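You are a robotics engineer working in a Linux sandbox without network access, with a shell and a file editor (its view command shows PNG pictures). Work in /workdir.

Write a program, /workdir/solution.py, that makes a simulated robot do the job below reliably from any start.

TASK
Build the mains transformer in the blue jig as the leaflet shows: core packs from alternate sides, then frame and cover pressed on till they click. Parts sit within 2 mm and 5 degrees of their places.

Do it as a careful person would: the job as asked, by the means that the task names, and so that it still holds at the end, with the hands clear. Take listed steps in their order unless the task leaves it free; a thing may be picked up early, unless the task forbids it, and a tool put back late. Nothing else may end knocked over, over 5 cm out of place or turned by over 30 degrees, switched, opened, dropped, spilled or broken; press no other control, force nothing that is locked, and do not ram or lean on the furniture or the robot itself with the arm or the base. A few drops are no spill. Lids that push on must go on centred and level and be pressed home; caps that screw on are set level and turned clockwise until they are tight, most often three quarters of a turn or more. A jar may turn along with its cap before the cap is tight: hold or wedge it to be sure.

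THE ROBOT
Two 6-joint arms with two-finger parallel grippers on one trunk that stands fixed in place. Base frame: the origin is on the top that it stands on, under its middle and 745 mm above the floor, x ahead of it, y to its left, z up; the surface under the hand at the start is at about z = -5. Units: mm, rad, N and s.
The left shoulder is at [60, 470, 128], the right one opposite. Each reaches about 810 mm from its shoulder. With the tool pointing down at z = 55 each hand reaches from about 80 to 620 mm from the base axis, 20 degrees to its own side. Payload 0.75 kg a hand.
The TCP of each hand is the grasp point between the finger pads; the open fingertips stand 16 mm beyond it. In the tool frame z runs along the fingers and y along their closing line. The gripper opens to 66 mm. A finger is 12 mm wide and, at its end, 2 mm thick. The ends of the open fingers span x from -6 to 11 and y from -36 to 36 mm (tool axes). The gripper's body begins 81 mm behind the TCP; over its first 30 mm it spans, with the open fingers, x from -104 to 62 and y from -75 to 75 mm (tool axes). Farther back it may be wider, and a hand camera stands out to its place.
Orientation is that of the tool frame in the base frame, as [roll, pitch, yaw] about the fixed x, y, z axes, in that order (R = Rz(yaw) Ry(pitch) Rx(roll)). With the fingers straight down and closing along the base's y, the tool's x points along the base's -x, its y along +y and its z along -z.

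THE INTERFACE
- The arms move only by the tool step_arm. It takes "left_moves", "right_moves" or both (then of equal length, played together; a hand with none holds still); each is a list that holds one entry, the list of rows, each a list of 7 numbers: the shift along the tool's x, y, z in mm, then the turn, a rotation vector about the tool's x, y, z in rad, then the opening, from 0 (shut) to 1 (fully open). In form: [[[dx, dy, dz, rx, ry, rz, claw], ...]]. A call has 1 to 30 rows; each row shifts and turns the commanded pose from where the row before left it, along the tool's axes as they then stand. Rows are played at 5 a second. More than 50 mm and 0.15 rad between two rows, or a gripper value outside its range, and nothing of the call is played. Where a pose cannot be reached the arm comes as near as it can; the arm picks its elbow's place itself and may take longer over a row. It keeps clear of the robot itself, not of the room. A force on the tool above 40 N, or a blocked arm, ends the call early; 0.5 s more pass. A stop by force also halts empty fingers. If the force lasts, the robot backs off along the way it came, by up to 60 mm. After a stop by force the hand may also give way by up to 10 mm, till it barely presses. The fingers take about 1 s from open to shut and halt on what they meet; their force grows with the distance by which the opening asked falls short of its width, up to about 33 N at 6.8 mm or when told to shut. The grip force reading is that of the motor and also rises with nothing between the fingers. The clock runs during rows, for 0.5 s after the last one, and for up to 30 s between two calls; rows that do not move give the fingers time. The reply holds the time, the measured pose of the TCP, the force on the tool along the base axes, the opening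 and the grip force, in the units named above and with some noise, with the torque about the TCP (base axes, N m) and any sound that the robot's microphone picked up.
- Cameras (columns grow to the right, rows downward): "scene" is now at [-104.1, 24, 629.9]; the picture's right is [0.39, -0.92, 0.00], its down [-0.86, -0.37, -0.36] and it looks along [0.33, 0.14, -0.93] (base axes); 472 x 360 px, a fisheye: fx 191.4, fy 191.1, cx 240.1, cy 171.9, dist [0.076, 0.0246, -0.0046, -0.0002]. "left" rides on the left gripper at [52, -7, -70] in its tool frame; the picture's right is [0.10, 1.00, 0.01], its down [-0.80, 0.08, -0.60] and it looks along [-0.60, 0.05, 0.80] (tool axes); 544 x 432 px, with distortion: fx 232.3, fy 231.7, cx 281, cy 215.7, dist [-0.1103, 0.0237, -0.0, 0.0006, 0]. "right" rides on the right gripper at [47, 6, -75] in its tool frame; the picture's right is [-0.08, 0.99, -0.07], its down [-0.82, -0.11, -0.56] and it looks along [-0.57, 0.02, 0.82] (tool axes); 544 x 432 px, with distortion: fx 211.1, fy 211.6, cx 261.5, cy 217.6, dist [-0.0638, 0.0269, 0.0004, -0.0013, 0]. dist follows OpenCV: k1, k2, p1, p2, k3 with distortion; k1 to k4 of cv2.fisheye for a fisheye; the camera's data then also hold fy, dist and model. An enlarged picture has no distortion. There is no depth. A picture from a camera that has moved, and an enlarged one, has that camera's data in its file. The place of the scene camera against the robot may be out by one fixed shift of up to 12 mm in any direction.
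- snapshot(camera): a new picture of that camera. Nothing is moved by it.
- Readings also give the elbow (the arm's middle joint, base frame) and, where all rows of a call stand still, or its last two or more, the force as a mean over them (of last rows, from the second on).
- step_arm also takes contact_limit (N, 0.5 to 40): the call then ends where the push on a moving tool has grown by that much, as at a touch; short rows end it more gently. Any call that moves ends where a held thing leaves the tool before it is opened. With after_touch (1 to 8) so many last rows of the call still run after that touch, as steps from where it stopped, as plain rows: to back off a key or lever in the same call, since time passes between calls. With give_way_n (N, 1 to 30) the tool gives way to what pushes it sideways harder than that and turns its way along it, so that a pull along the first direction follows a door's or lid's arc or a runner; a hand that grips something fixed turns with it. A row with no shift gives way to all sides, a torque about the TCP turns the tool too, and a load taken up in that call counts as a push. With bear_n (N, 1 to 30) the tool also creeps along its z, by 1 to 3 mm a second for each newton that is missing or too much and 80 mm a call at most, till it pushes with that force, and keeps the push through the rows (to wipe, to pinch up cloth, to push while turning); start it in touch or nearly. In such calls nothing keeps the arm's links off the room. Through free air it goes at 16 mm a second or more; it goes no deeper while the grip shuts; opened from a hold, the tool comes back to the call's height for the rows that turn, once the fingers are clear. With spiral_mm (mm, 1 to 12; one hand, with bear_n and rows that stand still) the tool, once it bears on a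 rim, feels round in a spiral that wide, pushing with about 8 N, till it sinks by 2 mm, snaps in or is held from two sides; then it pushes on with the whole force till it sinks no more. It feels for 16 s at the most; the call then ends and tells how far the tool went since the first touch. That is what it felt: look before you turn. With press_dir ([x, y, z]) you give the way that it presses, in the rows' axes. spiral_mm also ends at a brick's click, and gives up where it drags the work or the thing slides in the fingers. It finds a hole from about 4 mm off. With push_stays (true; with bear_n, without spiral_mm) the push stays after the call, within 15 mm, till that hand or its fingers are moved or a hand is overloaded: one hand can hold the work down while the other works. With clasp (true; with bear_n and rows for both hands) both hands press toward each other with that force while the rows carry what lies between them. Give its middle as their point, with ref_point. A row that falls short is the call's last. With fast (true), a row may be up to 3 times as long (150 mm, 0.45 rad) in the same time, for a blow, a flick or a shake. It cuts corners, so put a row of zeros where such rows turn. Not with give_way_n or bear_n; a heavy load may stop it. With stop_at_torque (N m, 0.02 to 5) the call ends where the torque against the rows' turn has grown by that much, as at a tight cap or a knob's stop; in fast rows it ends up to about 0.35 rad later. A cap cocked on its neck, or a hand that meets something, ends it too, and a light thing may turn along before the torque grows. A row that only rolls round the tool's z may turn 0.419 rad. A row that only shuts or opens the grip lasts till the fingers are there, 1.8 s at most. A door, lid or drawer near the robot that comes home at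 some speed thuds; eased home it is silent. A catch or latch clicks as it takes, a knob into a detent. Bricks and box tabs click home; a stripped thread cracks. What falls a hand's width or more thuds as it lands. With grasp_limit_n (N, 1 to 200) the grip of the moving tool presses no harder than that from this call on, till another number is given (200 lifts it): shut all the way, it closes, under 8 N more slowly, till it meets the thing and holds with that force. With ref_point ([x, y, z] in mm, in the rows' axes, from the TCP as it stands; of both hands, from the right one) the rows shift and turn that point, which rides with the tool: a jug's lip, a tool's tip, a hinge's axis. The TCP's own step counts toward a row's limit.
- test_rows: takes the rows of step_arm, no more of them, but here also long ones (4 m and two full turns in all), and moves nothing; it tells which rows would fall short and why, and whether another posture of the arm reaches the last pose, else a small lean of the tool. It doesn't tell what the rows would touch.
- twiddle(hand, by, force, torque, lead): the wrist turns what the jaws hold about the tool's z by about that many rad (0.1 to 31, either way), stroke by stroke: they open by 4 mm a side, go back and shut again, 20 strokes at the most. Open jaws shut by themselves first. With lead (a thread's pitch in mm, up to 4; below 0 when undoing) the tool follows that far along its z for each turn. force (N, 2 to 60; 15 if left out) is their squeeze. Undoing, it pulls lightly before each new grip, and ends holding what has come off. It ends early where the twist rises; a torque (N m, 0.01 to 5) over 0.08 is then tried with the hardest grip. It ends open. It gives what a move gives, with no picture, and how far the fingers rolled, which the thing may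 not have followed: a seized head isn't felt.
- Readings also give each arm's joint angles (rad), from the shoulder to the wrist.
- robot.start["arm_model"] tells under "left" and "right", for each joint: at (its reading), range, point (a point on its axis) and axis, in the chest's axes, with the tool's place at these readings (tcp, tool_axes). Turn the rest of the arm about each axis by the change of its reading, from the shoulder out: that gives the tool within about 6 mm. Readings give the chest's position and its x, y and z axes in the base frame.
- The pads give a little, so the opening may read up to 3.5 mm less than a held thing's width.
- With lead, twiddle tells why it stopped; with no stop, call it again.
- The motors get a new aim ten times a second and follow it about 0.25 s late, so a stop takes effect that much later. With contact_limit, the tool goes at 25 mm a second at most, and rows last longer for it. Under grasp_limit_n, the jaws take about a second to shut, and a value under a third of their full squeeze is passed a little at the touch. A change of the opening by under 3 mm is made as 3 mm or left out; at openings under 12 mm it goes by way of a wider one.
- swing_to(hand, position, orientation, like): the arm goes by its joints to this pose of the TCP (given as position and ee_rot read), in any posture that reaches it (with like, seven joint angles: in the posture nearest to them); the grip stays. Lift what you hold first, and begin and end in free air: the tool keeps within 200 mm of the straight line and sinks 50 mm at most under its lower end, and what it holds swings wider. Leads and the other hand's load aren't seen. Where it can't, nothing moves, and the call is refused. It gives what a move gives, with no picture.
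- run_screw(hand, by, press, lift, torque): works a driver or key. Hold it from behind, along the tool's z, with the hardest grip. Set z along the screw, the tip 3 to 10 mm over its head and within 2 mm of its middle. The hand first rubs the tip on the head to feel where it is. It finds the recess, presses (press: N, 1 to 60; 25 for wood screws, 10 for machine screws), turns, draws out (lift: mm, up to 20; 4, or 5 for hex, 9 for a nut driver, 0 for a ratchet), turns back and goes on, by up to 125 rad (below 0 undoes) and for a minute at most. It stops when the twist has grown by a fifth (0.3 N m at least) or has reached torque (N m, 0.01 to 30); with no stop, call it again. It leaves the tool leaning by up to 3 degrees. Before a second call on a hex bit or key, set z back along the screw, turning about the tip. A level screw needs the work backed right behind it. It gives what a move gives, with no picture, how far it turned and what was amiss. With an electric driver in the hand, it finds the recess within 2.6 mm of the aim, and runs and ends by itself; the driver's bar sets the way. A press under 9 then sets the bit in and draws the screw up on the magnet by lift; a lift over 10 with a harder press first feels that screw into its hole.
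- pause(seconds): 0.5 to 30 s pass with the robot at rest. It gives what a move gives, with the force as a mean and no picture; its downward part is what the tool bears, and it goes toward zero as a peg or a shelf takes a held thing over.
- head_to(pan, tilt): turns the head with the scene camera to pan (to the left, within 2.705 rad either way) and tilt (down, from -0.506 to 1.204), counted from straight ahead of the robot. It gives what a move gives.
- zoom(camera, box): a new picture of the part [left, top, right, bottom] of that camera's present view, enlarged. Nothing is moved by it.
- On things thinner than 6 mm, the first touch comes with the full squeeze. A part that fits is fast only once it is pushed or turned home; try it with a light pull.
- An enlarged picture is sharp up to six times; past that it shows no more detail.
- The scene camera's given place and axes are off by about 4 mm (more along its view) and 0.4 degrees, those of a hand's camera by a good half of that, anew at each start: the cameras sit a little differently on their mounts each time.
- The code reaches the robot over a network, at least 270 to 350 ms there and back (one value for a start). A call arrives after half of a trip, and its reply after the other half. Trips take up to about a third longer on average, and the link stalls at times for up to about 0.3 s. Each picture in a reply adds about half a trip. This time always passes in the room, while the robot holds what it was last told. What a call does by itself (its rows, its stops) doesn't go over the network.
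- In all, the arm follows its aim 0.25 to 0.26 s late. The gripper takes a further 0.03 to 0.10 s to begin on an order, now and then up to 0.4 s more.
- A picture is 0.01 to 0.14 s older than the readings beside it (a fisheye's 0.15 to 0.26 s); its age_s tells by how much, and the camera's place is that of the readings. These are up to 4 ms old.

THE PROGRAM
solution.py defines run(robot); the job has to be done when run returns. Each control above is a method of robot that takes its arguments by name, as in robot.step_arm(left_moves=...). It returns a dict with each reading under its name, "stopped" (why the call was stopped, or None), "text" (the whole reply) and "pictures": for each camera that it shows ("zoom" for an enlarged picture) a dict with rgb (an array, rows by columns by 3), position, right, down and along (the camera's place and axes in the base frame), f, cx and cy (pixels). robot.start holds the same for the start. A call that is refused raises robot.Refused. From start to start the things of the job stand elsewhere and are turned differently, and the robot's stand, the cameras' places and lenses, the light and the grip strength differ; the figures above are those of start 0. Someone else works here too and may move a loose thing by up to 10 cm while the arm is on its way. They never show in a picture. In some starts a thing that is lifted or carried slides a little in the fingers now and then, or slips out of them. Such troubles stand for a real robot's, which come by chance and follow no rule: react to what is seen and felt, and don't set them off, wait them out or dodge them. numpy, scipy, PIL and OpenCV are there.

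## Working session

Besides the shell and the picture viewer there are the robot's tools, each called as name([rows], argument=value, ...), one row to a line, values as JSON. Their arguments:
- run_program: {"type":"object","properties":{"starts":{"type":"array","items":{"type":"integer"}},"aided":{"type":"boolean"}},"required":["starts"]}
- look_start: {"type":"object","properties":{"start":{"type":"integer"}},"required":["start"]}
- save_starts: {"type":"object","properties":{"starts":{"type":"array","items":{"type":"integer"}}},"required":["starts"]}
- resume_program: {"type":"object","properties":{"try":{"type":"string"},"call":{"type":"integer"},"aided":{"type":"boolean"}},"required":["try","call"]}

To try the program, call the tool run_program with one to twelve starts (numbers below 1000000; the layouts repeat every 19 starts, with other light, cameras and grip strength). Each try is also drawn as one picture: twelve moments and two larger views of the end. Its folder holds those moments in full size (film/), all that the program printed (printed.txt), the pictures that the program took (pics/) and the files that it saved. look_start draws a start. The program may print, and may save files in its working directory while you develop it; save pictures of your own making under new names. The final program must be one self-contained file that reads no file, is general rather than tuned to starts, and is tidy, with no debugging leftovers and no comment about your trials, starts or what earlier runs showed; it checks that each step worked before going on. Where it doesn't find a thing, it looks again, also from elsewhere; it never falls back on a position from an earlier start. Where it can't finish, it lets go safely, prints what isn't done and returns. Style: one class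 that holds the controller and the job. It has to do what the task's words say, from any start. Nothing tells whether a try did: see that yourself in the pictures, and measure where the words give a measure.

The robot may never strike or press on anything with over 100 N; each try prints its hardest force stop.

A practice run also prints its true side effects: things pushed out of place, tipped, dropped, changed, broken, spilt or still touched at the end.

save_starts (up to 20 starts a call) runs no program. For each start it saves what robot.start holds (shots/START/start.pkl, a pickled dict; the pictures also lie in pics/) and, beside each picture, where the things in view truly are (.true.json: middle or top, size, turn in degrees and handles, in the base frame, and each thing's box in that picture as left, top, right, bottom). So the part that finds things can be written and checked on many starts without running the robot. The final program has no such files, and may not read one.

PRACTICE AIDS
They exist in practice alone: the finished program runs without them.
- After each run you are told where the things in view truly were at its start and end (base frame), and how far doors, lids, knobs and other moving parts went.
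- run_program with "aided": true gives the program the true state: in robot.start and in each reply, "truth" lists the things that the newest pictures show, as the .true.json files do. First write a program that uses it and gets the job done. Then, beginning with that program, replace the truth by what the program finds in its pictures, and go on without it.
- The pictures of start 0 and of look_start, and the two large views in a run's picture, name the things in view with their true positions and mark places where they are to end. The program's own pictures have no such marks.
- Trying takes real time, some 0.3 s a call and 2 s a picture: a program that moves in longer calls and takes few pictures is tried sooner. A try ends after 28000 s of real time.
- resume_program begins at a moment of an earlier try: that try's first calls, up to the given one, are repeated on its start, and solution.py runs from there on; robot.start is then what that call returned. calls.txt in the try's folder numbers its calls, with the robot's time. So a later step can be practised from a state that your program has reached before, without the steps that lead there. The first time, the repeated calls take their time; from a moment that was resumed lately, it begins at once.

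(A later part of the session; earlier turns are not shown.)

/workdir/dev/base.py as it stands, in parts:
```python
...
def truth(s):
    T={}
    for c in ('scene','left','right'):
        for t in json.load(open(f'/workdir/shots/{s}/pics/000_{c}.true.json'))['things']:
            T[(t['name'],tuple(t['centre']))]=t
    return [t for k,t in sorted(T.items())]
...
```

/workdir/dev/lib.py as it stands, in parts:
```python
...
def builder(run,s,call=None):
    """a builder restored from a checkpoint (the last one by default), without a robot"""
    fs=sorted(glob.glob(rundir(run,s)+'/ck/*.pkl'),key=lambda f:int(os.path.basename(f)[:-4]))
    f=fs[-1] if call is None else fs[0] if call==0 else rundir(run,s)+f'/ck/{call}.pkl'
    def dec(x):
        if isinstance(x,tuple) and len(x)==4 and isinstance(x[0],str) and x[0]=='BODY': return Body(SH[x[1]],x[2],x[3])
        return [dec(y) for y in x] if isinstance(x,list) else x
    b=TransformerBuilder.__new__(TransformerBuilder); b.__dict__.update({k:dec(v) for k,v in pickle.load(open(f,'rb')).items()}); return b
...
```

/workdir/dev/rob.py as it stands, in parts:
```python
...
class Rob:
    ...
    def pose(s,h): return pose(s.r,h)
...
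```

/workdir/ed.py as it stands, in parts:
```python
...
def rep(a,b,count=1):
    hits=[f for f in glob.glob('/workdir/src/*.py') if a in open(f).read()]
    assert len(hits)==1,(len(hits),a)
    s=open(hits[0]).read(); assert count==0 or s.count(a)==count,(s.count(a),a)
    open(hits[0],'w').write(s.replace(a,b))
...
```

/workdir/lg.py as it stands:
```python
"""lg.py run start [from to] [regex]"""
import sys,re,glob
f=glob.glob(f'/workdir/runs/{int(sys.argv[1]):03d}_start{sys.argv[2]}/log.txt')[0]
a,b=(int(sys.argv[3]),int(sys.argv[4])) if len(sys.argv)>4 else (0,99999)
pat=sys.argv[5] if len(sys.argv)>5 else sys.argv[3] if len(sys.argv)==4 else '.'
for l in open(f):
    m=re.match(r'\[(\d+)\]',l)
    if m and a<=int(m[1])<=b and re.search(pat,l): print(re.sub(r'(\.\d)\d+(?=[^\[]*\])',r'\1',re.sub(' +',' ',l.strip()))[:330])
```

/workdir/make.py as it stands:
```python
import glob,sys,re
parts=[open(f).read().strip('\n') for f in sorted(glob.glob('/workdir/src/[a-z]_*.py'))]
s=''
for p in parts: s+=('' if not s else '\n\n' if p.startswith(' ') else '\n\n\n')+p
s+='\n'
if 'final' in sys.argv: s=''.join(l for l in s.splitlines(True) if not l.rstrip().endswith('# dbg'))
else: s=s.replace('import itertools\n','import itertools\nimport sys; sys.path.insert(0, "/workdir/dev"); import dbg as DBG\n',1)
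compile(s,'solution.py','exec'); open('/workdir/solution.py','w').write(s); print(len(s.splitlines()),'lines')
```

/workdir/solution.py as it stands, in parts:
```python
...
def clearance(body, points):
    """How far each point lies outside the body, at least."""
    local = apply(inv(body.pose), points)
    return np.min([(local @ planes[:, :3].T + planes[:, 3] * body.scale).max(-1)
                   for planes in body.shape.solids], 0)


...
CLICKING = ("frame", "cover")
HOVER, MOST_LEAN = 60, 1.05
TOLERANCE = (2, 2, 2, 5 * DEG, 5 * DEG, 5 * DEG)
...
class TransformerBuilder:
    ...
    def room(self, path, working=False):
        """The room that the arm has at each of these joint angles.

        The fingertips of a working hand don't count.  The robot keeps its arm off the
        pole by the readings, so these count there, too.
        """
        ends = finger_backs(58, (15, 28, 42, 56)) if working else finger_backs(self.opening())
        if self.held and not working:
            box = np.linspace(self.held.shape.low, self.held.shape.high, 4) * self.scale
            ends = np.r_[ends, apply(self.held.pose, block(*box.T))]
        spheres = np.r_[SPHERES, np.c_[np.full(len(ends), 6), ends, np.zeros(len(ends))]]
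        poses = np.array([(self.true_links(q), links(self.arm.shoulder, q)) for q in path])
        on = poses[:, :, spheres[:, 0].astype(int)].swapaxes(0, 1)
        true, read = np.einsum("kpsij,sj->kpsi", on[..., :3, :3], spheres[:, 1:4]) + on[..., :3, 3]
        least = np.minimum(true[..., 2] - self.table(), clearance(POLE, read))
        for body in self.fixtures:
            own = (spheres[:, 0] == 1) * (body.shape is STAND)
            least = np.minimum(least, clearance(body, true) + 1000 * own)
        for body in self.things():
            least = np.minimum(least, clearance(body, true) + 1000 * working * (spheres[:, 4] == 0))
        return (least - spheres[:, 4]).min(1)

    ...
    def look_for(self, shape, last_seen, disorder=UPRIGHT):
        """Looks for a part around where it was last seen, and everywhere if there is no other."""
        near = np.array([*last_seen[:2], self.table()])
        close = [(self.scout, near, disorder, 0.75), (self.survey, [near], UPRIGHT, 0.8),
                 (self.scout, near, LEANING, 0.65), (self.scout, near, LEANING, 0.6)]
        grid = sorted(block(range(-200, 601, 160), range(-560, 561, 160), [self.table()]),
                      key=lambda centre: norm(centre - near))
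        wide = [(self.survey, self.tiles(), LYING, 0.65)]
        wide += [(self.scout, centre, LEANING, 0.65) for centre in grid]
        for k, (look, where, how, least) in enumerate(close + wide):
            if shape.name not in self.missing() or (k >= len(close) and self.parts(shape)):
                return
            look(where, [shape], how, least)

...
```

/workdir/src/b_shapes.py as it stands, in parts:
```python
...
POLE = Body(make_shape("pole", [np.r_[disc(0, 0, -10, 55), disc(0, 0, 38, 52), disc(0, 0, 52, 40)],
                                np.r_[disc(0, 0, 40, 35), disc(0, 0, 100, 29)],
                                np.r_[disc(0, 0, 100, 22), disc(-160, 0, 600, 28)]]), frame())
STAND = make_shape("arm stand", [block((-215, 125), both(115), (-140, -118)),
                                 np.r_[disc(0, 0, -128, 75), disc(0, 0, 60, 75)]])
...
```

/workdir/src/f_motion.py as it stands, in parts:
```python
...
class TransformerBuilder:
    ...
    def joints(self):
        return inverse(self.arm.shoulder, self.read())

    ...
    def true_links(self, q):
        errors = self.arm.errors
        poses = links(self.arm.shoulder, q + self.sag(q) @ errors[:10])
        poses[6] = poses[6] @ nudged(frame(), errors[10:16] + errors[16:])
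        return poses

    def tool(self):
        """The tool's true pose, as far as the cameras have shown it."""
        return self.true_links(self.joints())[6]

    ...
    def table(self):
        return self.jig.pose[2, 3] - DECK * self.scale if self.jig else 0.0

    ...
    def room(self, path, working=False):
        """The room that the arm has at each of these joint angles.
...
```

```bash
cd /workdir && cat dev/dbg.py; cat dev/lib.py; python lg.py 42 74 0 9999 'TXT|MISHAP' | cut -c1-260;  python lg.py 42 67 0 9999 'TXT|MISHAP' | cut -c1-260; ls runs/042_start74/ck | tr '\n' ' '
```

```text
"""debug hooks; lines that use them end with '# dbg' and are stripped from the final program"""
import numpy as np, cv2, pickle, os, time
np.set_printoptions(precision=2,suppress=True,linewidth=200)
U=np.array([1,1,1,57.3,57.3,57.3]); G={}; N=dict(call=0,view=0,t0=time.time()); TRUTH=[]
def fmt(a):
    if isinstance(a,(float,np.floating)): return f'{a:.3f}'
    return str(a)
def say(*a):
    with open('log.txt','a') as f: f.write(f'[{N["call"]}] '+' '.join(fmt(x) for x in a)+'\n')
class Wrap:
    def __init__(s,r):
        s._r=r; s.start=r.start; s.Refused=r.Refused
        if r.start.get('time',9)>1: s.start=dict(pickle.load(open('/workdir/shots/0/start.pkl','rb')),time=9)
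    def __getattr__(s,k):
        f=getattr(s._r,k)
        def g(**kw):
            N['call']+=1; r=f(**kw)
            ex=[l for l in r['text'].split('\n') if not l.startswith(('time','left_','right_','chest','head','left joints','right joints','stops so far'))]
            if ex and k not in('zoom','snapshot'): say('TXT',k,ex)
            if r.get('truth'): TRUTH[:]=r['truth'] if not isinstance(r['truth'],dict) else r['truth']['things']
            return r
        return g
def wrap(robot,g): G.update(g); return Wrap(robot)
def pack(b): return (b.shape.name if b.shape.name!='fingers' else ('fingers',2*(b.shape.high[1]-1.4-.405*70)),b.pose,b.scale)
def view(tag,v,bodies,others,score,off=None,prior=None,doubt=None,white=None):
    N['view']+=1; os.makedirs('v',exist_ok=True)
    say('V%d'%N['view'],tag,score,'' if off is None else off*[1,1,1,57.3,57.3,57.3])
    pic=dict(v.picture); pic['rgb']=cv2.imencode('.jpg',pic['rgb'],[cv2.IMWRITE_JPEG_QUALITY,96,cv2.IMWRITE_JPEG_SAMPLING_FACTOR,cv2.IMWRITE_JPEG_SAMPLING_FACTOR_444])[1]
    pickle.dump(dict(tag=tag,pic=pic,pose=v.pose,bodies=[pack(b) for b in bodies],others=[pack(b) for b in others],score=score,prior=prior and pack(prior),doubt=doubt,white=white,truth=list(TRUTH),call=N['call']),open('v/%d.pkl'%N['view'],'wb'))
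def move(b,tag,q,q0,force=None):
    tag+="F" if force is not None and np.any(force) else ""
    e=G['gap'](b.true_links(q)[6],b.tool())
    with open('moves.txt','a') as f: f.write(f'{N["call"]} {tag} {b.arm.hand} {b.held.shape.name[:3].strip().replace(" ","") if b.held else "-"} '+' '.join(f'{x:.4f}' for x in np.r_[q,q0,b.joints(),b.arm.bias,e,b.reading[b.arm.hand+'_force']])+'\n')
def truth(name,near):
    T=[t for t in TRUTH if name in t['name'] and np.linalg.norm(np.array(t['centre'][:2])-near[:2])<60]
    say('TRUE',' | '.join(f"{t['name'][:2]} {t['centre'][0]:.0f},{t['centre'][1]:.0f},{t['centre'][2]:.0f} y{t['yaw']:.0f} t{t['tilt']}" for t in T))
def _enc(x):
    if isinstance(x,G['Body']): return ('BODY',)+pack(x)
    if isinstance(x,list): return [_enc(y) for y in x]
    return x
def _dec(x):
    if isinstance(x,tuple) and len(x)==4 and isinstance(x[0],str) and x[0]=='BODY':
        S={s.name:s for s in [G[k] for k in 'JIG COIL E_PACK I_PACK FRAME COVER LEAFLET STAND'.split()]+[G['POLE'].shape]+G['RESTS']}
        return G['Body'](S[x[1]],x[2],x[3])
    if isinstance(x,list): return [_dec(y) for y in x]
    return x
def checkpoint(b,tag=''):
    d={k:_enc(v) for k,v in b.__dict__.items() if k not in('robot','view')}
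    d['reading']={k:v for k,v in d['reading'].items() if k!='pictures'}
    os.makedirs('ck',exist_ok=True); pickle.dump(d,open('ck/%d.pkl'%N['call'],'wb')); say('CHECKPOINT',tag,'robot time',b.reading['time'],'real',time.time()-N['t0'])
def restore(b):
    if b.robot.start['time']<1: return False
    p=open('/workdir/resume.txt').read().strip()
    b.__dict__.update({k:_dec(v) if k!='arms' else v for k,v in pickle.load(open(p,'rb')).items()}); N['call']=int(os.path.basename(p)[:-4]); return True
import glob,pickle,json,time,sys,os
exec(compile(''.join(l for f in sorted(glob.glob('/workdir/src/[a-z]_*.py')) for l in open(f) if not l.rstrip().endswith('# dbg')),'src','exec'))
from base import save,tile,start,truth,AB,loadpic
from base import pose as rpose
np.set_printoptions(precision=2,suppress=True,linewidth=170)
SH={s.name:s for s in (*RESTS,JIG,COIL,E_PACK,I_PACK,FRAME,COVER,LEAFLET,STAND,POLE.shape)}
def draw(view,bodies,others=(),k=1.0,stretch=True,col=(0,255,0),im=None):
    if im is None:
        im=view.picture['rgb'].astype(float)
        if stretch:
            lo,hi=np.percentile(im,[0.5,99.5]); im=(im-lo)/(hi-lo+1e-9)*255
        im=cv2.resize(np.clip(im,0,255).astype(np.uint8),None,fx=k,fy=k,interpolation=cv2.INTER_CUBIC if k>1 else cv2.INTER_AREA)
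    for b in bodies:
        P,T=outline(view,b,others)
        for u in (pixels(view,P)+.5)*k-.5: cv2.circle(im,(int(u[0]*16),int(u[1]*16)),9,col,-1,cv2.LINE_AA,4)
    return im
def unpack(p): return Body(SH[p[0]] if isinstance(p[0],str) else fingers_shape(p[0][1]),p[1],p[2])
def rundir(run,s): return glob.glob(f'/workdir/runs/{int(run):03d}_*start{s}')[0]
def load(run,s,n):
    d=SimpleNamespace(**pickle.load(open(f'{rundir(run,s)}/v/{n}.pkl','rb'))); d.pic['rgb']=cv2.imdecode(d.pic['rgb'],1)
    d.view=make_view(d.pic,d.pose); d.bodies=[unpack(b) for b in d.bodies]; d.others=[unpack(b) for b in d.others]; d.prior=d.prior and unpack(d.prior); return d
def plot(series,title='',lim=None,size=(250,250)):
    im=np.full((size[1],size[0],3),255,np.uint8); P=np.concatenate([np.c_[x,y] for x,y in series])
    lo,hi=map(np.array,lim or (P.min(0),P.max(0)))
    f=lambda p:np.c_[(p[:,0]-lo[0])/(hi[0]-lo[0]+1e-9)*(size[0]-10)+5,size[1]-5-(p[:,1]-lo[1])/(hi[1]-lo[1]+1e-9)*(size[1]-10)]
    z=f(np.zeros((1,2)))[0].astype(int); cv2.line(im,(0,int(z[1])),(size[0],int(z[1])),(200,200,200)); cv2.line(im,(int(z[0]),0),(int(z[0]),size[1]),(200,200,200))
    for (x,y),c in zip(series,[(220,0,0),(0,150,0),(0,0,220),(0,0,0),(200,120,0),(150,0,150)]):
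        u=f(np.c_[x,y]); cv2.polylines(im,[(u*16).astype(np.int32)],False,c,1,cv2.LINE_AA,4)
        for p in u: cv2.circle(im,(int(p[0]),int(p[1])),1,c,-1)
    cv2.putText(im,title,(3,12),0,.42,(0,0,0),1); cv2.rectangle(im,(0,0),(size[0]-1,size[1]-1),(0,0,0)); return im
def builder(run,s,call=None):
    """a builder restored from a checkpoint (the last one by default), without a robot"""
    fs=sorted(glob.glob(rundir(run,s)+'/ck/*.pkl'),key=lambda f:int(os.path.basename(f)[:-4]))
    f=fs[-1] if call is None else fs[0] if call==0 else rundir(run,s)+f'/ck/{call}.pkl'
    def dec(x):
        if isinstance(x,tuple) and len(x)==4 and isinstance(x[0],str) and x[0]=='BODY': return Body(SH[x[1]],x[2],x[3])
        return [dec(y) for y in x] if isinstance(x,list) else x
    b=TransformerBuilder.__new__(TransformerBuilder); b.__dict__.update({k:dec(v) for k,v in pickle.load(open(f,'rb')).items()}); return b
import re
def ids(run,s,tag): return [int(m[1]) for l in open(rundir(run,s)+'/log.txt') for m in [re.search(r'V(\d+) '+tag,l)] if m]
U=np.array([1,1,1,57.3,57.3,57.3])
def crop(view,b,others,w=500,h=500,bodies=None):
    uv=pixels(view,corners(b)); lo=np.maximum(uv.min(0)-10,0); hi=uv.max(0)+10; k=min(w/(hi-lo)[0],h/(hi-lo)[1])
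    return np.ascontiguousarray(draw(view,[b] if bodies is None else bodies,others,k=k)[int(lo[1]*k):int(hi[1]*k),int(lo[0]*k):int(hi[0]*k)])
[95] MISHAP dropped on purpose
[246] MISHAP dropped on purpose
[439] MISHAP the I pack would not go home
[607] MISHAP dropped on purpose
[1315] TXT step_arm ['stopped in row 30 (left hand): the force on the tool passed its limit at 57 N (the readings are from after the stop); the commanded pose is now the measured one']
[1315] MISHAP stopped in row 30 (left hand): the force on the tool passed its limit at 57 N (the readings are from after the stop); the commanded pose is now the measured one
[1662] TXT step_arm ['stopped in row 21 (left hand): the arm was blocked (hand on something outside); the commanded pose is now the measured one']
[1662] MISHAP stopped in row 21 (left hand): the arm was blocked (hand on something outside); the commanded pose is now the measured one
[1737] MISHAP no hand can take the E pack
[2091] TXT step_arm ['stopped in row 16 (left hand): the arm was blocked (hand on something outside); the commanded pose is now the measured one']
[2091] MISHAP stopped in row 16 (left hand): the arm was blocked (hand on something outside); the commanded pose is now the measured one
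[2362] MISHAP no hand can take the E pack
[100] MISHAP dropped on purpose
[168] MISHAP dropped on purpose
[339] MISHAP dropped on purpose
[486] TXT step_arm ['stopped in row 13 (right hand): the held thing left the tool; the commanded pose is now the measured one']
[486] MISHAP stopped in row 13 (right hand): the held thing left the tool; the commanded pose is now the measured one
[717] TXT step_arm ['heard: thud']
[718] MISHAP dropped on purpose
[883] MISHAP the fingers did not close on the frame
[897] MISHAP the fingers did not close on the frame
[910] MISHAP the fingers did not close on the frame
[924] MISHAP the fingers did not close on the frame
[969] MISHAP no hand can take the frame
[980] MISHAP the fingers did not close on the frame
[992] MISHAP no hand can take the frame
[1000] MISHAP no hand can take the frame
[1061] MISHAP no hand can take the frame
[1661] TXT step_arm ['stopped in row 28 (left hand): the arm was blocked (hand on something outside); the commanded pose is now the measured one']
[1661] MISHAP stopped in row 28 (left hand): the arm was blocked (hand on something outside); the commanded pose is now the measured one
[2317] MISHAP there is no free way for the arm
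[2318] MISHAP there is no free way for the arm
1002.pkl 1053.pkl 1104.pkl 111.pkl 1315.pkl 1316.pkl 1377.pkl 1396.pkl 140.pkl 1503.pkl 153.pkl 1662.pkl 1663.pkl 1737.pkl 177.pkl 1793.pkl 1809.pkl 1823.pkl 190.pkl 1911.pkl 1929.pkl 1952.pkl 2091.pkl 2092.pkl 2214.pkl 228.pkl 2305.pkl 2362.pkl 2420.pkl 243.pkl 246.pkl 252.pkl 256.pkl 260.pkl 285.pkl 298.pkl 342.pkl 356.pkl 399.pkl 415.pkl 42.pkl 439.pkl 441.pkl 490.pkl 507.pkl 548.pkl 564.pkl 589.pkl 605.pkl 607.pkl 613.pkl 706.pkl 788.pkl 79.pkl 806.pkl 854.pkl 907.pkl 925.pkl 93.pkl 938.pkl 95.pkl 984.pkl 
```

```bash
cd /workdir && cat > dev/col.py <<'E'
from lib import *
for s,c in ((74,1315),(74,1662),(74,2091),(67,1661)):
    b=builder(42,s,c); q=b.joints()
    print(s,c,b.arm.hand,'q',q,'tool',b.tool()[:3,3],'z',b.tool()[:3,2],'F',b.reading[b.arm.hand+'_force'],'room',b.room([q]),'goal',b.scouted[-1],b.true_links(b.scouted[-1])[6][:3,3],'prev',b.scouted[-2])
    print('   links',b.true_links(q)[[2,4],:3,3].round(), 'other',b.reading['right_position'],b.reading['right_elbow'], 'table',b.table())
print(POLE.shape.low,POLE.shape.high,POLE.pose[:3,3],STAND.low,STAND.high)
E
cd dev && python col.py; grep -n "POLE\b\|STAND\|GUARDED" ../src/b_shapes.py; grep -n -A6 "^POLE" ../src/b_shapes.py
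```

```text
74 1315 left q [ 1.32 -0.11  1.84  0.01  1.25  2.55] tool [137.04 814.07 187.27] z [-0.04  0.14 -0.99] F [1.8, -2.4, 4.1] room [124.55] goal [0.14 0.4  1.32 0.06 1.12 2.66] [578.74 559.06 146.46] prev [ 2.59 -0.71  2.45 -0.06  1.37  2.53]
   links [[ 68. 499. 433.]
 [144. 785. 385.]] other [317.5, -471.5, 310.5] [28.9, -470.0, 432.0] table -3.539422858644297
74 1662 left q [ 1.06 -0.11  1.62  0.01  1.69 -1.28] tool [202.75 746.76 251.83] z [-0.11 -0.04 -0.99] F [1.7, 3.0, -1.1] room [123.23] goal [ 2.61  0.15  1.68  0.08  1.54 -2.71] [-249.94  624.18  146.46] prev [0.37 0.38 1.36 0.25 1.47 1.34]
   links [[ 75. 496. 433.]
 [224. 756. 450.]] other [320.8, -470.1, 309.4] [33.1, -469.9, 432.9] table -3.539422858644297
74 2091 left q [ 1.25 -0.03  1.84 -0.06  1.39  2.57] tool [168.61 781.35 160.57] z [-0.03 -0.08 -1.  ] F [-2.2, -5.5, -2.5] room [145.43] goal [ 2.84 -0.32  2.21 -0.16  1.5   2.79] [-120.56  548.84  146.46] prev [-0.89  0.45  1.23  0.18  1.25  2.14]
   links [[ 78. 521. 429.]
 [174. 797. 360.]] other [318.7, -469.2, 308.6] [31.2, -470.1, 433.0] table -3.539422858644297
67 1661 left q [ 0.82  0.31  1.32 -0.05  1.6  -0.03] tool [366.42 776.66 179.88] z [ 0.06 -0.12 -0.99] F [0.9, 1.0, 0.1] room [107.22] goal [ 2.79 -0.51  2.36  0.27  1.55 -2.43] [-89.58 480.87 142.93] prev [-0.16  0.74  0.76 -0.22  1.64  1.44]
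   links [[156. 578. 398.]
 [355. 802. 378.]] other [320.9, -469.6, 314.2] [31.0, -469.9, 433.1] table -7.066377739010289
[-188.  -55.  -10.] [ 55.  55. 600.] [0. 0. 0.] [-215. -115. -140.] [125. 115.  60.]
195:POLE = Body(make_shape("pole", [np.r_[disc(0, 0, -10, 55), disc(0, 0, 38, 52), disc(0, 0, 52, 40)],
198:STAND = make_shape("arm stand", [block((-215, 125), both(115), (-140, -118)),
200:GUARDED = Body(make_shape("guarded zone", [block((-200, 0), both(72), (-140, -30))] + [
195:POLE = Body(make_shape("pole", [np.r_[disc(0, 0, -10, 55), disc(0, 0, 38, 52), disc(0, 0, 52, 40)],
196-                                np.r_[disc(0, 0, 40, 35), disc(0, 0, 100, 29)],
197-                                np.r_[disc(0, 0, 100, 22), disc(-160, 0, 600, 28)]]), frame())
198-STAND = make_shape("arm stand", [block((-215, 125), both(115), (-140, -118)),
199-                                 np.r_[disc(0, 0, -128, 75), disc(0, 0, 60, 75)]])
200-GUARDED = Body(make_shape("guarded zone", [block((-200, 0), both(72), (-140, -30))] + [
201-    np.concatenate([disc(*centre, 77) for centre in block([x], both(y), (-98, -37))])
```

View /workdir/runs/042_start74/film.png

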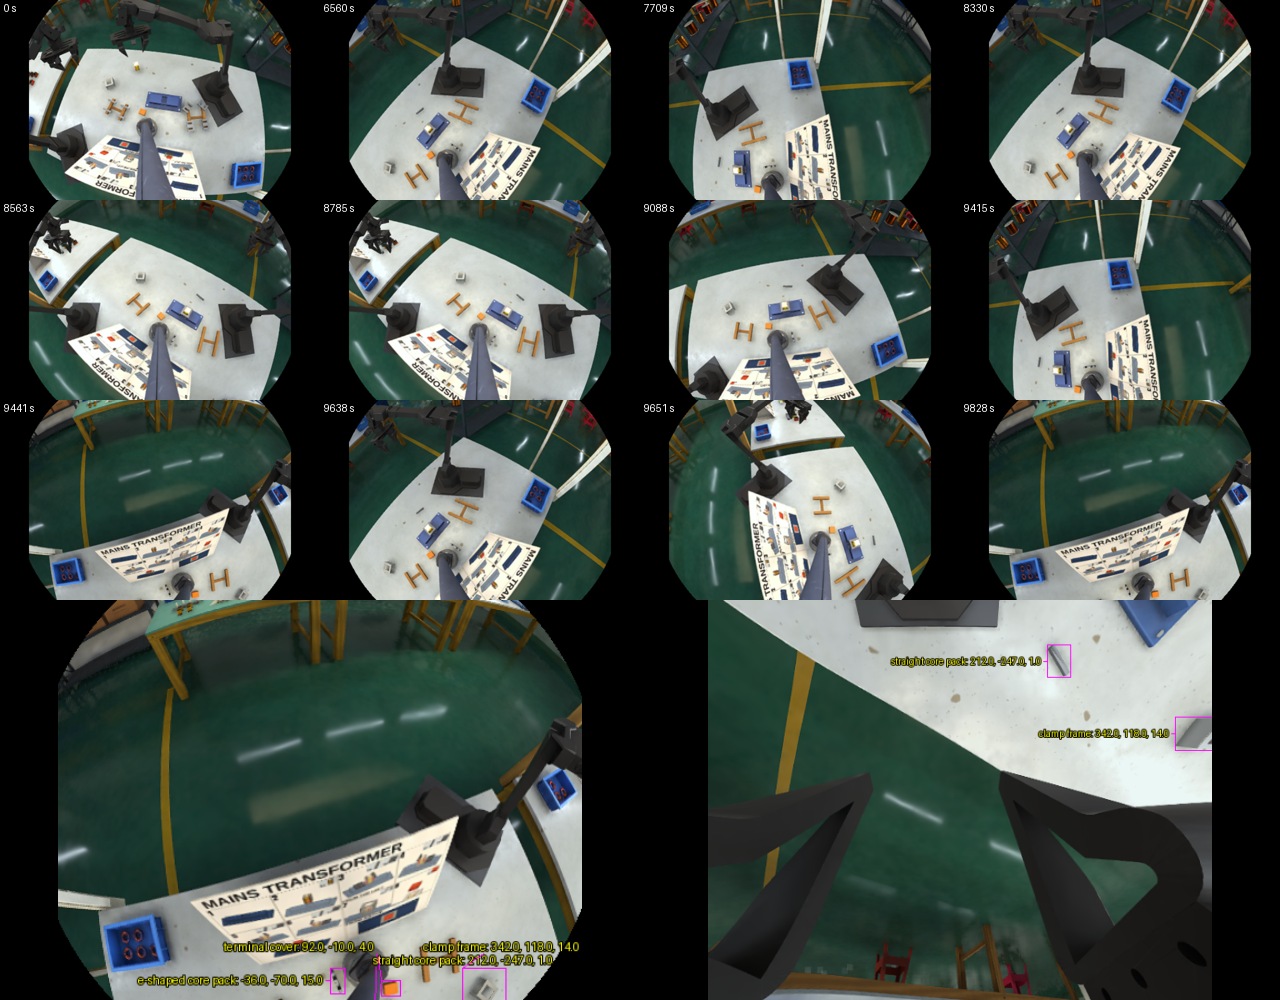

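```bash
cd /workdir && cat dev/base.py | head -40; cat > dev/rng.py <<'E'
from lib import *
import collections
for s in range(19):
    T=truth(s)
    T=T if isinstance(T,list) else list(T.values())
    P=np.array([t['centre'] for t in T if any(k in t['name'] for k in ('pack','frame','cover','coil','bobbin','jig'))])
    print(s,len(P),P.min(0)[:2],P.max(0)[:2],[ (t['name'][:14],[round(x) for x in t['centre']]) for t in T if not any(k in t['name'] for k in ('pack','frame','cover','coil','bobbin','jig'))])
E
cd dev && python rng.py | cut -c1-330
```

```text
import numpy as np, cv2, pickle, json
from scipy.spatial.transform import Rotation as Rot
def T_(R=None,p=None):
    T=np.eye(4)
    if R is not None: T[:3,:3]=R
    if p is not None: T[:3,3]=p
    return T
def inv(T): return T_(T[:3,:3].T,-T[:3,:3].T@T[:3,3])
def rv(v): return Rot.from_rotvec(v).as_matrix()
def Rz(a): return rv([0,0,a])
def Ry(a): return rv([0,a,0])
def Rx(a): return rv([a,0,0])
def log(R): return Rot.from_matrix(R[:3,:3]).as_rotvec()
def ap(T,P): return np.asarray(P,float)@T[:3,:3].T+T[:3,3]
DOWN=np.diag([-1.,1,-1])
def camT(pic):
    R=np.array([pic['right'],pic['down'],pic['along']],float).T
    u,_,v=np.linalg.svd(R)
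    return T_(u@v,pic['position'])
def proj_cam(pic,P):
    P=np.asarray(P,float); x,y,z=P[...,0],P[...,1],P[...,2]
    m=pic.get('model'); fy=pic.get('fy',pic['f'])
    if m=='fisheye':
        k=pic['dist']; r=np.hypot(x,y)+1e-9; t=np.arctan2(r,z); t2=t*t
        d=t*(1+t2*(k[0]+t2*(k[1]+t2*(k[2]+t2*k[3]))))/r
        a,b=x*d,y*d
    else:
        z=np.maximum(z,1e-3); a,b=x/z,y/z
        if m is not None:
            k=pic['dist']; r2=a*a+b*b; s=1+r2*(k[0]+r2*(k[1]+r2*k[4]))
            a,b=a*s+2*k[2]*a*b+k[3]*(r2+2*a*a),b*s+k[2]*(r2+2*b*b)+2*k[3]*a*b
    return np.stack([pic['f']*a+pic['cx'],fy*b+pic['cy']],-1)
def proj(pic,P): return proj_cam(pic,ap(inv(camT(pic)),P))
def rays_cam(pic,uv):
    uv=np.asarray(uv,float).reshape(-1,1,2); m=pic.get('model')
    K=np.array([[pic['f'],0,pic['cx']],[0,pic.get('fy',pic['f']),pic['cy']],[0,0,1]])
    if m=='fisheye': n=cv2.fisheye.undistortPoints(uv,K,np.array(pic['dist']))
    else: n=cv2.undistortPoints(uv,K,np.array(pic['dist']) if m else None)
    n=n.reshape(-1,2); return np.c_[n,np.ones(len(n))]
def onplane(pic,uv,z):
0 12 [-143. -210.] [338. 409.] []
1 13 [  11. -239.] [265. 307.] []
2 12 [-113. -263.] [405. 337.] []
3 13 [  38. -284.] [504. 319.] []
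4 12 [ -97. -335.] [269. 228.] []
5 13 [  43. -297.] [448. 331.] []
6 13 [ -48. -110.] [417. 418.] [('leaflet', [442, 133, 136])]
7 12 [-147. -262.] [360. 252.] []
8 12 [-241. -284.] [303. 180.] []
9 11 [ -71. -343.] [285. 268.] []
10 12 [-143. -244.] [364. 195.] []
11 11 [ -50. -344.] [308. 291.] []
12 13 [  68. -299.] [333. 442.] []
13 12 [-102. -331.] [347. 230.] []
14 12 [-238. -257.] [329. 200.] []
15 13 [  80. -251.] [227. 349.] []
16 12 [-189. -292.] [377. 225.] []
17 12 [-109. -332.] [380. 174.] []
18 12 [-158. -308.] [320. 303.] []
```

```bash
cd /workdir && cat src/c_vision.py src/e_search.py
```

```text
# ------------------------------------------------------------------ vision

BINS = 12


def project(picture, points):
    """Pixels of points given in the camera's own frame, with its distortion."""
    x, y, z = np.moveaxis(np.asarray(points, float), -1, 0)
    k = picture.get("dist")
    if picture.get("model") == "fisheye":
        radius = np.hypot(x, y) + 1e-9
        angle = np.arctan2(radius, z)
        gain = angle * np.polyval([*k[::-1], 1], angle ** 2) / radius
    else:
        gain = 1 / np.maximum(z, 1.0)
        if k is not None:
            square = np.minimum((x * x + y * y) * gain ** 2, 4)
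            gain = gain * (1 + k[0] * square + k[1] * square ** 2)
    return np.stack([picture["f"] * gain * x + picture["cx"],
                     picture.get("fy", picture["f"]) * gain * y + picture["cy"]], -1)


def camera_pose(picture):
    u, _, v = np.linalg.svd(np.array([picture[k] for k in ("right", "down", "along")]).T)
    return frame(u @ v, picture["position"])


def make_view(picture, pose):
    """A picture without distortion, and the pose of its camera."""
    tone = np.log(picture["rgb"].astype(np.float32) + 25)
    grey = tone.mean(2, keepdims=True)
    return View(picture, pose, picture["f"], np.array(tone.shape[1::-1]),
                cv2.GaussianBlur(grey + 1.6 * (tone - grey), (0, 0), 0.8), {})


def pixels(view, points):
    return project(view.picture, apply(inv(view.pose), points))


def depth(view, points):
    return (points - view.pose[:3, 3]) @ view.pose[:3, 2]


def density(view, body):
    """Pixels to a mm at the body."""
    return view.f / max(depth(view, middle(body)), 40)


def inside(view, uv, border=3):
    return ((uv > border) & (uv < view.size - 1 - border)).all(-1)


def colours(view, points):
    uv = pixels(view, points)
    uv = np.round(uv[inside(view, uv, 0)]).astype(int)
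    return view.picture["rgb"][uv[:, 1], uv[:, 0]].astype(float)


def across(view, points, tangents):
    """Pixels, unit normals in the picture, and pixels to a mm along each edge."""
    uv = pixels(view, points)
    along = pixels(view, points + 0.1 * tangents) - uv
    length = norms(along) + 1e-9
    return uv, along[:, ::-1] * [-1, 1] / length[:, None], 10 * length


def outline(view, body, others=(), clip=True, apart=0.0):
    """Points and tangents of the body's edges that the camera can see past the others.

    Creases that run within apart (pixels) of a contour are left out.
    """
    eye = view.pose[:3, 3]
    points, tangents, keep = edges(body, eye)
    sight = (points - eye) / norms(points - eye)[:, None]
    keep &= (depth(view, points) > 15) & (inside(view, pixels(view, points)) | (not clip))
    keep &= np.abs((sight * tangents).sum(1)) < 0.97
    for other, grow in [(body, -0.05)] + [(b, b.shape.halo) for b in others]:
        keep[keep] = ~hides(other, eye, points[keep], grow)
    points, tangents, sight = points[keep], tangents[keep], sight[keep]
    if not (apart and len(points)):
        return points, tangents
    crease = hides(body, eye, points + 0.8 * sight, -0.02)
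    uv, normals, stretch = across(view, points, tangents)
    to = uv[~crease] - uv[crease][:, None]
    normal = normals[crease][:, None]
    beside = ((np.abs((normals[~crease] * normal).sum(2)) > 0.95)
              & (np.abs((to * normal).sum(2)) < apart)
              & (np.abs((to[..., ::-1] * normal) @ [1, -1]) < 1.5 * stretch[crease, None] + 1))
    crease[crease] = beside.any(1)
    return points[~crease], tangents[~crease]


def crossings(view, uv, normals, stretch, reach):
    """Offsets (pixels) and strengths (0 to 1) of the picture's edges along each normal."""
    steps = np.arange(-reach - 2, reach + 3, dtype=np.float32)
    along = normals[:, ::-1] * [1, -1] * np.clip(0.45 * stretch, 0.8, 3.5)[:, None]
    profile = 0
    for tap in range(-2, 3):
        grid = (uv + tap * along)[:, None] + steps[:, None] * normals[:, None]
        profile = profile + cv2.remap(view.tone, grid.astype(np.float32), None,
                                      cv2.INTER_LINEAR, borderMode=cv2.BORDER_REPLICATE)
    slope = norms(profile[:, 2:] - profile[:, :-2]) / 10
    base = cv2.morphologyEx(slope, cv2.MORPH_OPEN, np.ones((1, 9), np.uint8))[:, 1:-1]
    before, here, after = slope[:, :-2], slope[:, 1:-1], slope[:, 2:]
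    peak = (here > before) & (here >= after)
    rise = (here - 0.7 * base) ** 2
    offsets = peak * 0.5 * (after - before) / (np.abs(2 * here - before - after) + 1e-9)
    return steps[2:-2] + offsets, peak * rise / (rise + 0.012 ** 2)


def edge_maps(view, shrink):
    """For each direction, how strongly an edge of it passes each coarse pixel."""
    if shrink not in view.maps:
        tone = cv2.GaussianBlur(view.tone, (0, 0), 1.0 if shrink > 2 else 0.6)
        gx, gy = cv2.Sobel(tone, cv2.CV_32F, 1, 0) / 8, cv2.Sobel(tone, cv2.CV_32F, 0, 1) / 8
        xx, yy, xy = (gx * gx).sum(2), (gy * gy).sum(2), (gx * gy).sum(2)
        slope, angle = np.sqrt(xx + yy), 0.5 * np.arctan2(2 * xy, xx - yy)
        rows, cols = np.indices(slope.shape, np.float32)
        near, far = [[cv2.remap(slope, cols + d * np.cos(angle), rows + d * np.sin(angle),
                                cv2.INTER_LINEAR, borderMode=cv2.BORDER_REPLICATE)
                      for d in both(step)] for step in (1.6, 4.0)]
        rise = np.maximum(slope - np.minimum(*far), 0) ** 2
        strength = (slope >= np.maximum(*near)) * rise / (rise + 0.008 ** 2)
        width, height = view.size // shrink
        maps = []
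        for way in np.arange(BINS, dtype=np.float32) * np.float32(np.pi / BINS):
            thin = strength * np.exp(9 * (np.cos(2 * (angle - way)) - 1))
            thick = cv2.dilate(thin, np.ones((shrink | 1, shrink | 1), np.uint8))
            small = cv2.resize(thick[:height * shrink, :width * shrink], (width, height),
                               interpolation=cv2.INTER_AREA)
            maps.append(cv2.GaussianBlur(small, (0, 0), 0.7))
        view.maps[shrink] = np.array(maps)
    return view.maps[shrink]


def orange_flattened(view):
    """The view with nothing but the outlines of orange things."""
    warmth = np.clip(view.tone[..., :1] - view.tone[..., 2:], 0.3, 0.9)
    return view._replace(tone=warmth.repeat(3, 2), maps=view.maps.setdefault("orange", {}))


def sweep(view, guesses, others, reach, keep=3, cell=1.0, apart=3.0, least=0.0):
    """Slides each guess across the picture by up to reach (mm); gives the best bodies."""
    view = orange_flattened(view) if guesses[0].shape is COVER else view
    fine = density(view, guesses[0])
    shrink = int(np.clip(round(fine * cell), 1, 8))
    span = int(np.ceil(reach * fine / shrink))
    maps = np.pad(edge_maps(view, shrink), ((0, 0), (2 * span, 2 * span), (2 * span, 2 * span)))
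    found = []
    for body in guesses:
        points, tangents = outline(view, body, others, clip=False)
        if len(points) < 8:
            continue
        pick = slice(None, None, max(1, len(points) // 120))
        uv, normals, _ = across(view, points[pick], tangents[pick])
        ways = np.round(np.arctan2(normals[:, 1], normals[:, 0]) * BINS / np.pi).astype(int) % BINS
        total = np.zeros((2 * span + 1, 2 * span + 1), np.float32)
        for (col, row), way in zip(np.floor((uv + 0.5) / shrink).astype(int) + span, ways):
            if 0 <= col < maps.shape[2] - 2 * span and 0 <= row < maps.shape[1] - 2 * span:
                total += maps[way, row:row + 2 * span + 1, col:col + 2 * span + 1]
        stride = view.pose[:3, :2] * shrink * depth(view, points).mean() / view.f
        for _ in range(2):
            row, col = np.unravel_index(total.argmax(), total.shape)
            found.append((total[row, col] / len(uv),
                          moved(body, frame(at=stride @ [col - span, row - span]))))
            total[max(row - 2, 0):row + 3, max(col - 2, 0):col + 3] = 0
    best = []
    for score, body in sorted(found, key=lambda item: -item[0]):
        if len(best) == keep or score < least:
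            break
        if all(np.abs(corners(body) - corners(b)).max() > apart for b in best):
            best.append(body)
    return best


def spread(place, height, tilt, yaw, scale=1e-5):
    """The covariance of a pose (three shifts, three turns) and of its scale."""
    return np.diag(np.square([place, place, height, tilt, tilt, yaw, scale]))


def fit(view, body, others, doubt, prior=None, reach=2.0):
    """Fits a body to the edges in a view; doubt is the covariance of the prior pose."""
    prior = body if prior is None else placed(body, prior)
    stiffness = np.linalg.inv(doubt)
    for wide, narrow in ((reach, reach / 2), (reach / 2, reach / 5), (reach / 5, 0)):
        points, tangents = outline(view, body, others, apart=2.5 + 1.5 * wide * density(view, body))
        if len(points) < 8:
            return Fit(body, 0.0, stiffness)
        uv, normals, stretch = across(view, points, tangents)
        local = apply(inv(view.pose), points)
        fine = view.f / local[:, 2]
        slant = -(normals * local[:, :2]).sum(1) / local[:, 2]
        pull = (np.c_[normals, slant] * fine[:, None]) @ view.pose[:3, :3].T
        lever = points - body.pose[:3, 3]
        rates = np.c_[pull, np.cross(lever, pull), (lever * pull).sum(1)]
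        offsets, strengths = crossings(view, uv, normals, stretch,
                                       int(np.clip(2.2 * wide * np.median(fine), 6, 60)))
        share = np.clip(stretch / fine, 0.2, 1)
        strayed = np.r_[gap(prior.pose, body.pose), np.log(body.scale / prior.scale)]
        step = np.zeros(7)
        for blur in np.linspace(wide, narrow, 8):
            sigma = np.hypot(0.7, (0.6 * blur + 0.12) * fine)
            miss = offsets - (rates @ step)[:, None]
            likely = strengths * np.exp(-0.5 * (miss / sigma[:, None]) ** 2)
            mass = likely.sum(1)
            weight = share * mass / (mass + 0.25) / sigma ** 2
            information = (rates.T * weight) @ rates
            drive = rates.T @ (weight * (likely * miss).sum(1) / (mass + 1e-9))
            step += np.linalg.solve(information + stiffness, drive - stiffness @ (strayed + step))
        body = Body(body.shape, nudged(body.pose, step), body.scale * np.exp(step[6]))
    return Fit(body, np.average(likely.max(1), weights=share), information)
# ------------------------------------------------------------------ search

UPRIGHT, LYING, LEANING = range(3)
FACES = [frame(), turn(x=np.pi / 2), turn(y=np.pi / 2), turn(x=np.pi),
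         turn(x=-np.pi / 2), turn(y=-np.pi / 2)]


def table_plan(picture, xs, ys, height):
    """The points of a level grid, and the logarithm of the picture's colour at each."""
    grid = block(xs, ys, [height])
    uv = project(picture, apply(inv(camera_pose(picture)), grid)).reshape(len(xs), -1, 2)
    rgb = cv2.remap(picture["rgb"], uv.astype(np.float32), None, cv2.INTER_LINEAR)
    return grid, np.log(rgb + 12.0)


def blue_slabs(picture, white, height, count=4):
    """Poses of the blue patches that come nearest to the jig in size."""
    line = np.arange(-700, 700, 5.0)
    grid, tone = table_plan(picture, line, line, height)
    red, green, blue = np.moveaxis(tone - white, 2, 0)
    blue = np.clip(np.minimum(blue - red, 2.5 * (blue - green)) * 6 - 0.9, 0, 1).astype(np.float32)
    blue[hides(POLE, picture["position"], grid).reshape(blue.shape)] = 0
    around, yaws = block(*[np.arange(-26, 27) * 5] * 2, [0]), np.arange(0, 180, 4) * DEG
    scores = []
    for yaw in yaws:
        out = (np.abs(apply(turn(z=-yaw), around)[:, :2]) - JIG.high[:2]).max(1).reshape(53, 53)
        inner, outer = out < 0, (out > 0) & (out < 25)
        scores.append(cv2.filter2D(blue, -1, inner / inner.sum() - outer / outer.sum()).ravel())
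    best, which, slabs = np.max(scores, 0), np.argmax(scores, 0), []
    for _ in range(count):
        k = best.argmax()
        slabs.append(flat(*grid[k], yaws[which[k]]))
        best[norms(grid - grid[k]) < 100] = -1
    return slabs


def match_leaflet(picture, table, towards):
    """How well the leaflet's print matches where it does best, facing a point, and its body."""
    spots = block(np.linspace(-208, 208, 27), np.linspace(6, 308, 21), [0])
    ink = np.zeros(len(spots))
    for x0, x1, y0, y1, dark in ((20, 175, 10, 80, 1), (78, 118, 22, 68, 0.4),
                                 (-178, -50, 15, 52, 1), (-210, -120, 217, 248, 1),
                                 (-212, 105, 286, 308, 0.4), (-105, 205, 200, 223, 0.4),
                                 (-208, 100, 103, 128, 0.4), (-135, -100, 52, 85, 0.6)):
        ink[((spots > (x0, y0, -1)) & (spots < (x1, y1, 1))).all(1)] = dark
    spots, back = apply(BOARD, spots), inv(camera_pose(picture)) @ shift(z=table)
    grey = -np.sqrt(picture["rgb"][..., :2].mean(2, dtype=np.float32))

    def match(places, yaw, scale, blurred, pick):
        local = (apply(back @ turn(z=yaw), spots[pick] * scale)
                 + (places @ back[:3, :2].T)[:, None])
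        seen = cv2.remap(blurred, project(picture, local).astype(np.float32), None,
                         cv2.INTER_LINEAR)
        seen, want = seen - seen.mean(1, keepdims=True), ink[pick] - ink[pick].mean()
        scores = seen @ want / (norm(want) * np.sqrt((seen ** 2 + 0.5).sum(1)))
        return scores.max(), *places[scores.argmax()], yaw, scale

    places = block(np.arange(-500, 700, 20), np.arange(-700, 700, 20), [0])[:, :2]
    facing = np.asarray(towards[:2]) - places
    coarse, fine = (cv2.GaussianBlur(grey, (0, 0), blur) for blur in (2.5, 1.2))
    found = []
    for yaw in np.arange(0, 360, 6) * DEG:
        faces = facing @ (np.sin(yaw), -np.cos(yaw)) > 0.3 * norms(facing)
        found.append(match(places[faces], yaw, 1.0, coarse, slice(None, None, 4)))
    found = sorted(found)[-6:]
    for step in (6, 4, 2):
        near = block(*[np.arange(-3, 4) * step] * 2, [0])[:, :2]
        found = [max(match(near + (x, y), yaw + k * step * DEG / 3, scale + m * step / 150,
                           fine, slice(None)) for k in range(-2, 3) for m in (-1, 0, 1))
                 for _, x, y, yaw, scale in found]
    score, x, y, yaw, scale = max(found)
    return score, Body(LEAFLET, flat(x, y, table, yaw), scale)


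def hues(rgb, white):
    """For each hue that the parts have, which of the colours are of it."""
    tone = np.log(rgb + 12) - white
    warm, red, light = tone[:, 0] - tone[:, 2], tone[:, 0] - tone[:, 1], tone.mean(1)
    neutral = (np.abs(warm) < 0.3) & (np.abs(red) < 0.2)
    return {"wood": warm > 0.3,
            "yellow": (warm > 0.3) & (red < 0.4 * warm),
            "orange": (warm > 0.5) & (red > 0.3 * warm),
            "pale": (np.abs(warm - 0.2) < 0.4) & (np.abs(red) < 0.25) & (light > -0.7),
            "grey": neutral & (light > -1.7),
            "shaded": neutral & (light > -1.9),
            "dark": neutral & (light < -0.3)}


def hue_share(view, body, others, white):
    """The share of the body's plainly visible patches that have their hue."""
    sway = both(0.1 * depth(view, middle(body)))
    eyes = [(body, eye) for eye in apply(view.pose, block(sway, sway, [0]))]
    for hue, points in body.shape.patches.items():
        points = apply(body.pose, points * body.scale)
        for other, eye in eyes + [(other, view.pose[:3, 3]) for other in others]:
            points = points[~hides(other, eye, points, -0.3)]
        rgb = colours(view, points)
        if len(rgb) > 2:
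            light = np.log(rgb + 12).mean(1)
            even = (np.abs(light - np.median(light)) < 0.2) | (hue not in ("grey", "shaded"))
            return np.mean(hues(rgb, white)[hue] & even)
    return 0.0


def ends_swapped(view, body, others):
    """Whether a coil or a cover shows its other end than it should; None if no end shows.

    The foot of a coil is wrapped in yellow tape, and that of a cover is hollow.
    """
    if body.shape is not COIL and body.shape is not COVER:
        return None
    eye, height = view.pose[:3, 3], body.shape.high[2]
    sight = apply(inv(body.pose), eye) / body.scale
    on_top = sight[2] > height / 2
    x, y = (3, 8) if body.shape is COIL else (12, 14)
    points = apply(body.pose, body.scale * block(
        np.linspace(-x, x, 13), np.linspace(-y, y, 15), [height * on_top]))
    for other in others:
        points = points[~hides(other, eye, points, 1)]
    points = points[inside(view, pixels(view, points), 0)]
    if abs(sight[2] - height / 2) - height / 2 < 0.3 * norm(sight) or len(points) < 90:
        return None
    red, _, blue = np.log(colours(view, points) + 12).T
    if body.shape is COIL:
        return (np.median(red - blue) > 0.6) == on_top
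    terms = np.c_[apply(inv(body.pose), points)[:, :2], np.ones(len(points))]
    return (np.std(red - terms @ np.linalg.lstsq(terms, red, rcond=None)[0]) > 0.06) == on_top


def on_rest(view, pack, white):
    """Whether the wood of a rest shows right beside a pack."""
    xs, ys, _ = np.linspace(pack.shape.low - 6, pack.shape.high + 6, 16).T
    return hues(colours(view, apply(pack.pose, block(xs, ys, [0]))), white)["wood"].sum() > 5


def likeness(view, body, others):
    """How much the picture shows this body's edges, of every direction."""
    points, tangents = outline(view, body, others, apart=2.5)
    if len(points) < 25:
        return 0.0
    offsets, strengths = crossings(view, *across(view, points, tangents), 6)
    width = np.hypot(0.9, 0.3 * density(view, body))
    hits = (strengths * np.exp(-0.5 * (offsets / width) ** 2)).max(1)
    along = np.abs(tangents @ body.pose[:3, :3]) > 0.9
    level = [hits[along[:, k]].mean() for k in range(3)
             if abs(body.pose[2, k]) < 0.7 and along[:, k].sum() > 3]
    return (hits.mean() + min(level, default=0)) / 2


def grounded(view, body, height):
    """The body, slid along the line of sight until its lowest point is at this height."""
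    sight = middle(body) - view.pose[:3, 3]
    return moved(body, frame(at=sight * (height - corners(body)[:, 2].min()) / sight[2]))


def search(view, guesses, reach, others, white, rocking=False):
    """Looks for a body in one of these poses, shifted by up to reach; gives (likeness, body).

    A rocking body may lean otherwise than guessed, and lie higher or lower.
    """
    height = corners(guesses[0])[:, 2].min()
    rocks = block(*[(-0.12, 0, 0.12) if rocking else [0]] * 2, np.arange(-2, 3) * 2.5 * DEG)
    doubt = spread(10, 8 if rocking else 2, 0.1 if rocking else 0.005, 0.1,
                   0.03 if is_rest(guesses[0].shape) else 1e-5)
    rivals = 7 if rocking or guesses[0].shape is I_PACK else 3
    for rough in sweep(view, guesses, (), reach, rivals, 1.7, 8, 0.18):
        nearby = [grounded(view, rocked(rough, rock), height + more)
                  for rock in rocks for more in ((-3, 5, 13) if rocking else [0])]
        for guess in sweep(view, nearby, others, 5, 1, 0.8):
            seen = fit(view, guess, others, doubt, reach=max(1.5, 2 / density(view, guess))).body
            shown = len(outline(view, seen, others)[0]) / (
                len(outline(view, seen, clip=False)[0]) + 1)
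            colour = 0.3 + 0.7 * hue_share(view, seen, others, white)
            yield (likeness(view, seen, others) * colour * min(1, 0.3 + shown),
                   seen if rocking else grounded(view, levelled(seen), height))


def table_colour(rgb):
    """The logarithm of the table's colour in a picture that shows much of it."""
    rgb = rgb[::4, ::4].reshape(-1, 3).astype(float)
    order = np.argsort(rgb.min(1))
    return np.log(np.median(rgb[order[len(order) * 6 // 10:len(order) * 9 // 10]], 0) + 12)


def attitudes(shape, disorder):
    """The ways in which a shape may be turned.

    By rising disorder: upright, level on any face that looks different, leaning on something.
    """
    faces = FACES[:4 if disorder > UPRIGHT and not (is_pack(shape) or is_rest(shape)) else 1]
    tilts = [frame()]
    if disorder == LEANING and shape is I_PACK:
        tilts += [turn(x=angle) for angle in (0.25, 0.5, 0.75, 1.0)]
    elif disorder == LEANING:
        tilts += [turn(angle * np.cos(way), angle * np.sin(way))
                  for angle in (0.3, 0.55, 0.8)[:3 if shape is E_PACK else 2]
                  for way in np.arange(0, 360, 45) * DEG]
    poses = [tilt @ face for tilt in tilts for face in faces]
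    return [turn(z=yaw * DEG) @ pose for pose in poses for yaw in np.arange(
        0, 180 if shape is not E_PACK and abs(pose[2, 2]) > 0.99 else 360, 7.5)]
```

```bash
cd /workdir && cat ed.py && python - <<'E'
from ed import *
rep('''        The fingertips of a working hand don't count.  The robot keeps its arm off the
        pole by the readings, so these count there, too.
''','''        The fingertips of a working hand don't count.  The robot keeps its arm off the
        pole by the readings, so these count there, too.  What stands far out to the sides
        isn't known, so the arm keeps away from there.
''')
rep('''        least = np.minimum(true[..., 2] - self.table(), clearance(POLE, read))
''','''        least = np.minimum.reduce([true[..., 2] - self.table(), clearance(POLE, read),
                                   MOST_ASIDE - np.abs(true[..., 1])])
''')
rep('HOVER, MOST_LEAN = 60, 1.05','HOVER, MOST_LEAN, MOST_ASIDE = 60, 1.05, 680')
rep('range(-560, 561, 160)','range(-480, 481, 160)')
E
python make.py final && awk 'length>100' solution.py | head; grep -n -i "dbg" solution.py; head -40 solution.py; python -m pyflakes solution.py 2>&1 | head
```

```text
import glob
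def rep(a,b,count=1):
    hits=[f for f in glob.glob('/workdir/src/*.py') if a in open(f).read()]
    assert len(hits)==1,(len(hits),a)
    s=open(hits[0]).read(); assert count==0 or s.count(a)==count,(s.count(a),a)
    open(hits[0],'w').write(s.replace(a,b))
def redef(name,text):
    """replace a whole def (function or method) by name"""
    import re
    hits=[(f,m) for f in glob.glob('/workdir/src/*.py') for m in re.finditer(r'^( {0,4})def %s\('%name,open(f).read(),re.M)]
    assert len(hits)==1,(len(hits),name)
    f,m=hits[0]; s=open(f).read(); n=len(m[1])
    e=re.search(r'\n\n+ {0,%d}\S'%n,s[m.end():]); end=m.end()+e.start() if e else len(s.rstrip('\n'))
    t=text.strip('\n')
    open(f,'w').write(s[:m.start()]+t+s[end:] if t else s[:m.start()].rstrip('\n')+s[end:])
2230 lines
"""Builds an EI mains transformer in its jig with two soft-jointed arms.

The scene camera finds the things.  The hand cameras then measure, by fitting
solid models to edges, where a part lies, how it sits in the fingers and where
the jig is; every fine move closes the loop on these measurements.
Lengths are in mm, angles in rad, and poses are 4 x 4 matrices.
"""
import contextlib
import functools
import itertools
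from collections import namedtuple
from types import SimpleNamespace

import cv2
import numpy as np
from scipy.spatial import ConvexHull
from scipy.spatial.transform import Rotation

HANDS = ("left", "right")
DEG = np.pi / 180

Shape = namedtuple("Shape", "name solids low high points tangents bulges patches halo")
Body = namedtuple("Body", "shape pose scale", defaults=[1.0])
View = namedtuple("View", "picture pose f size tone maps")
Fit = namedtuple("Fit", "body support information")
Plan = namedtuple("Plan", "cost arm index part grip berth", defaults=[None])


# ---------------------------------------------------------------- geometry

def frame(rot=None, at=None):
    pose = np.eye(4)
    if rot is not None:
        pose[:3, :3] = rot
    if at is not None:
        pose[:3, 3] = at
    return pose


def shift(x=0.0, y=0.0, z=0.0):
python3.13: No module named pyflakes
```

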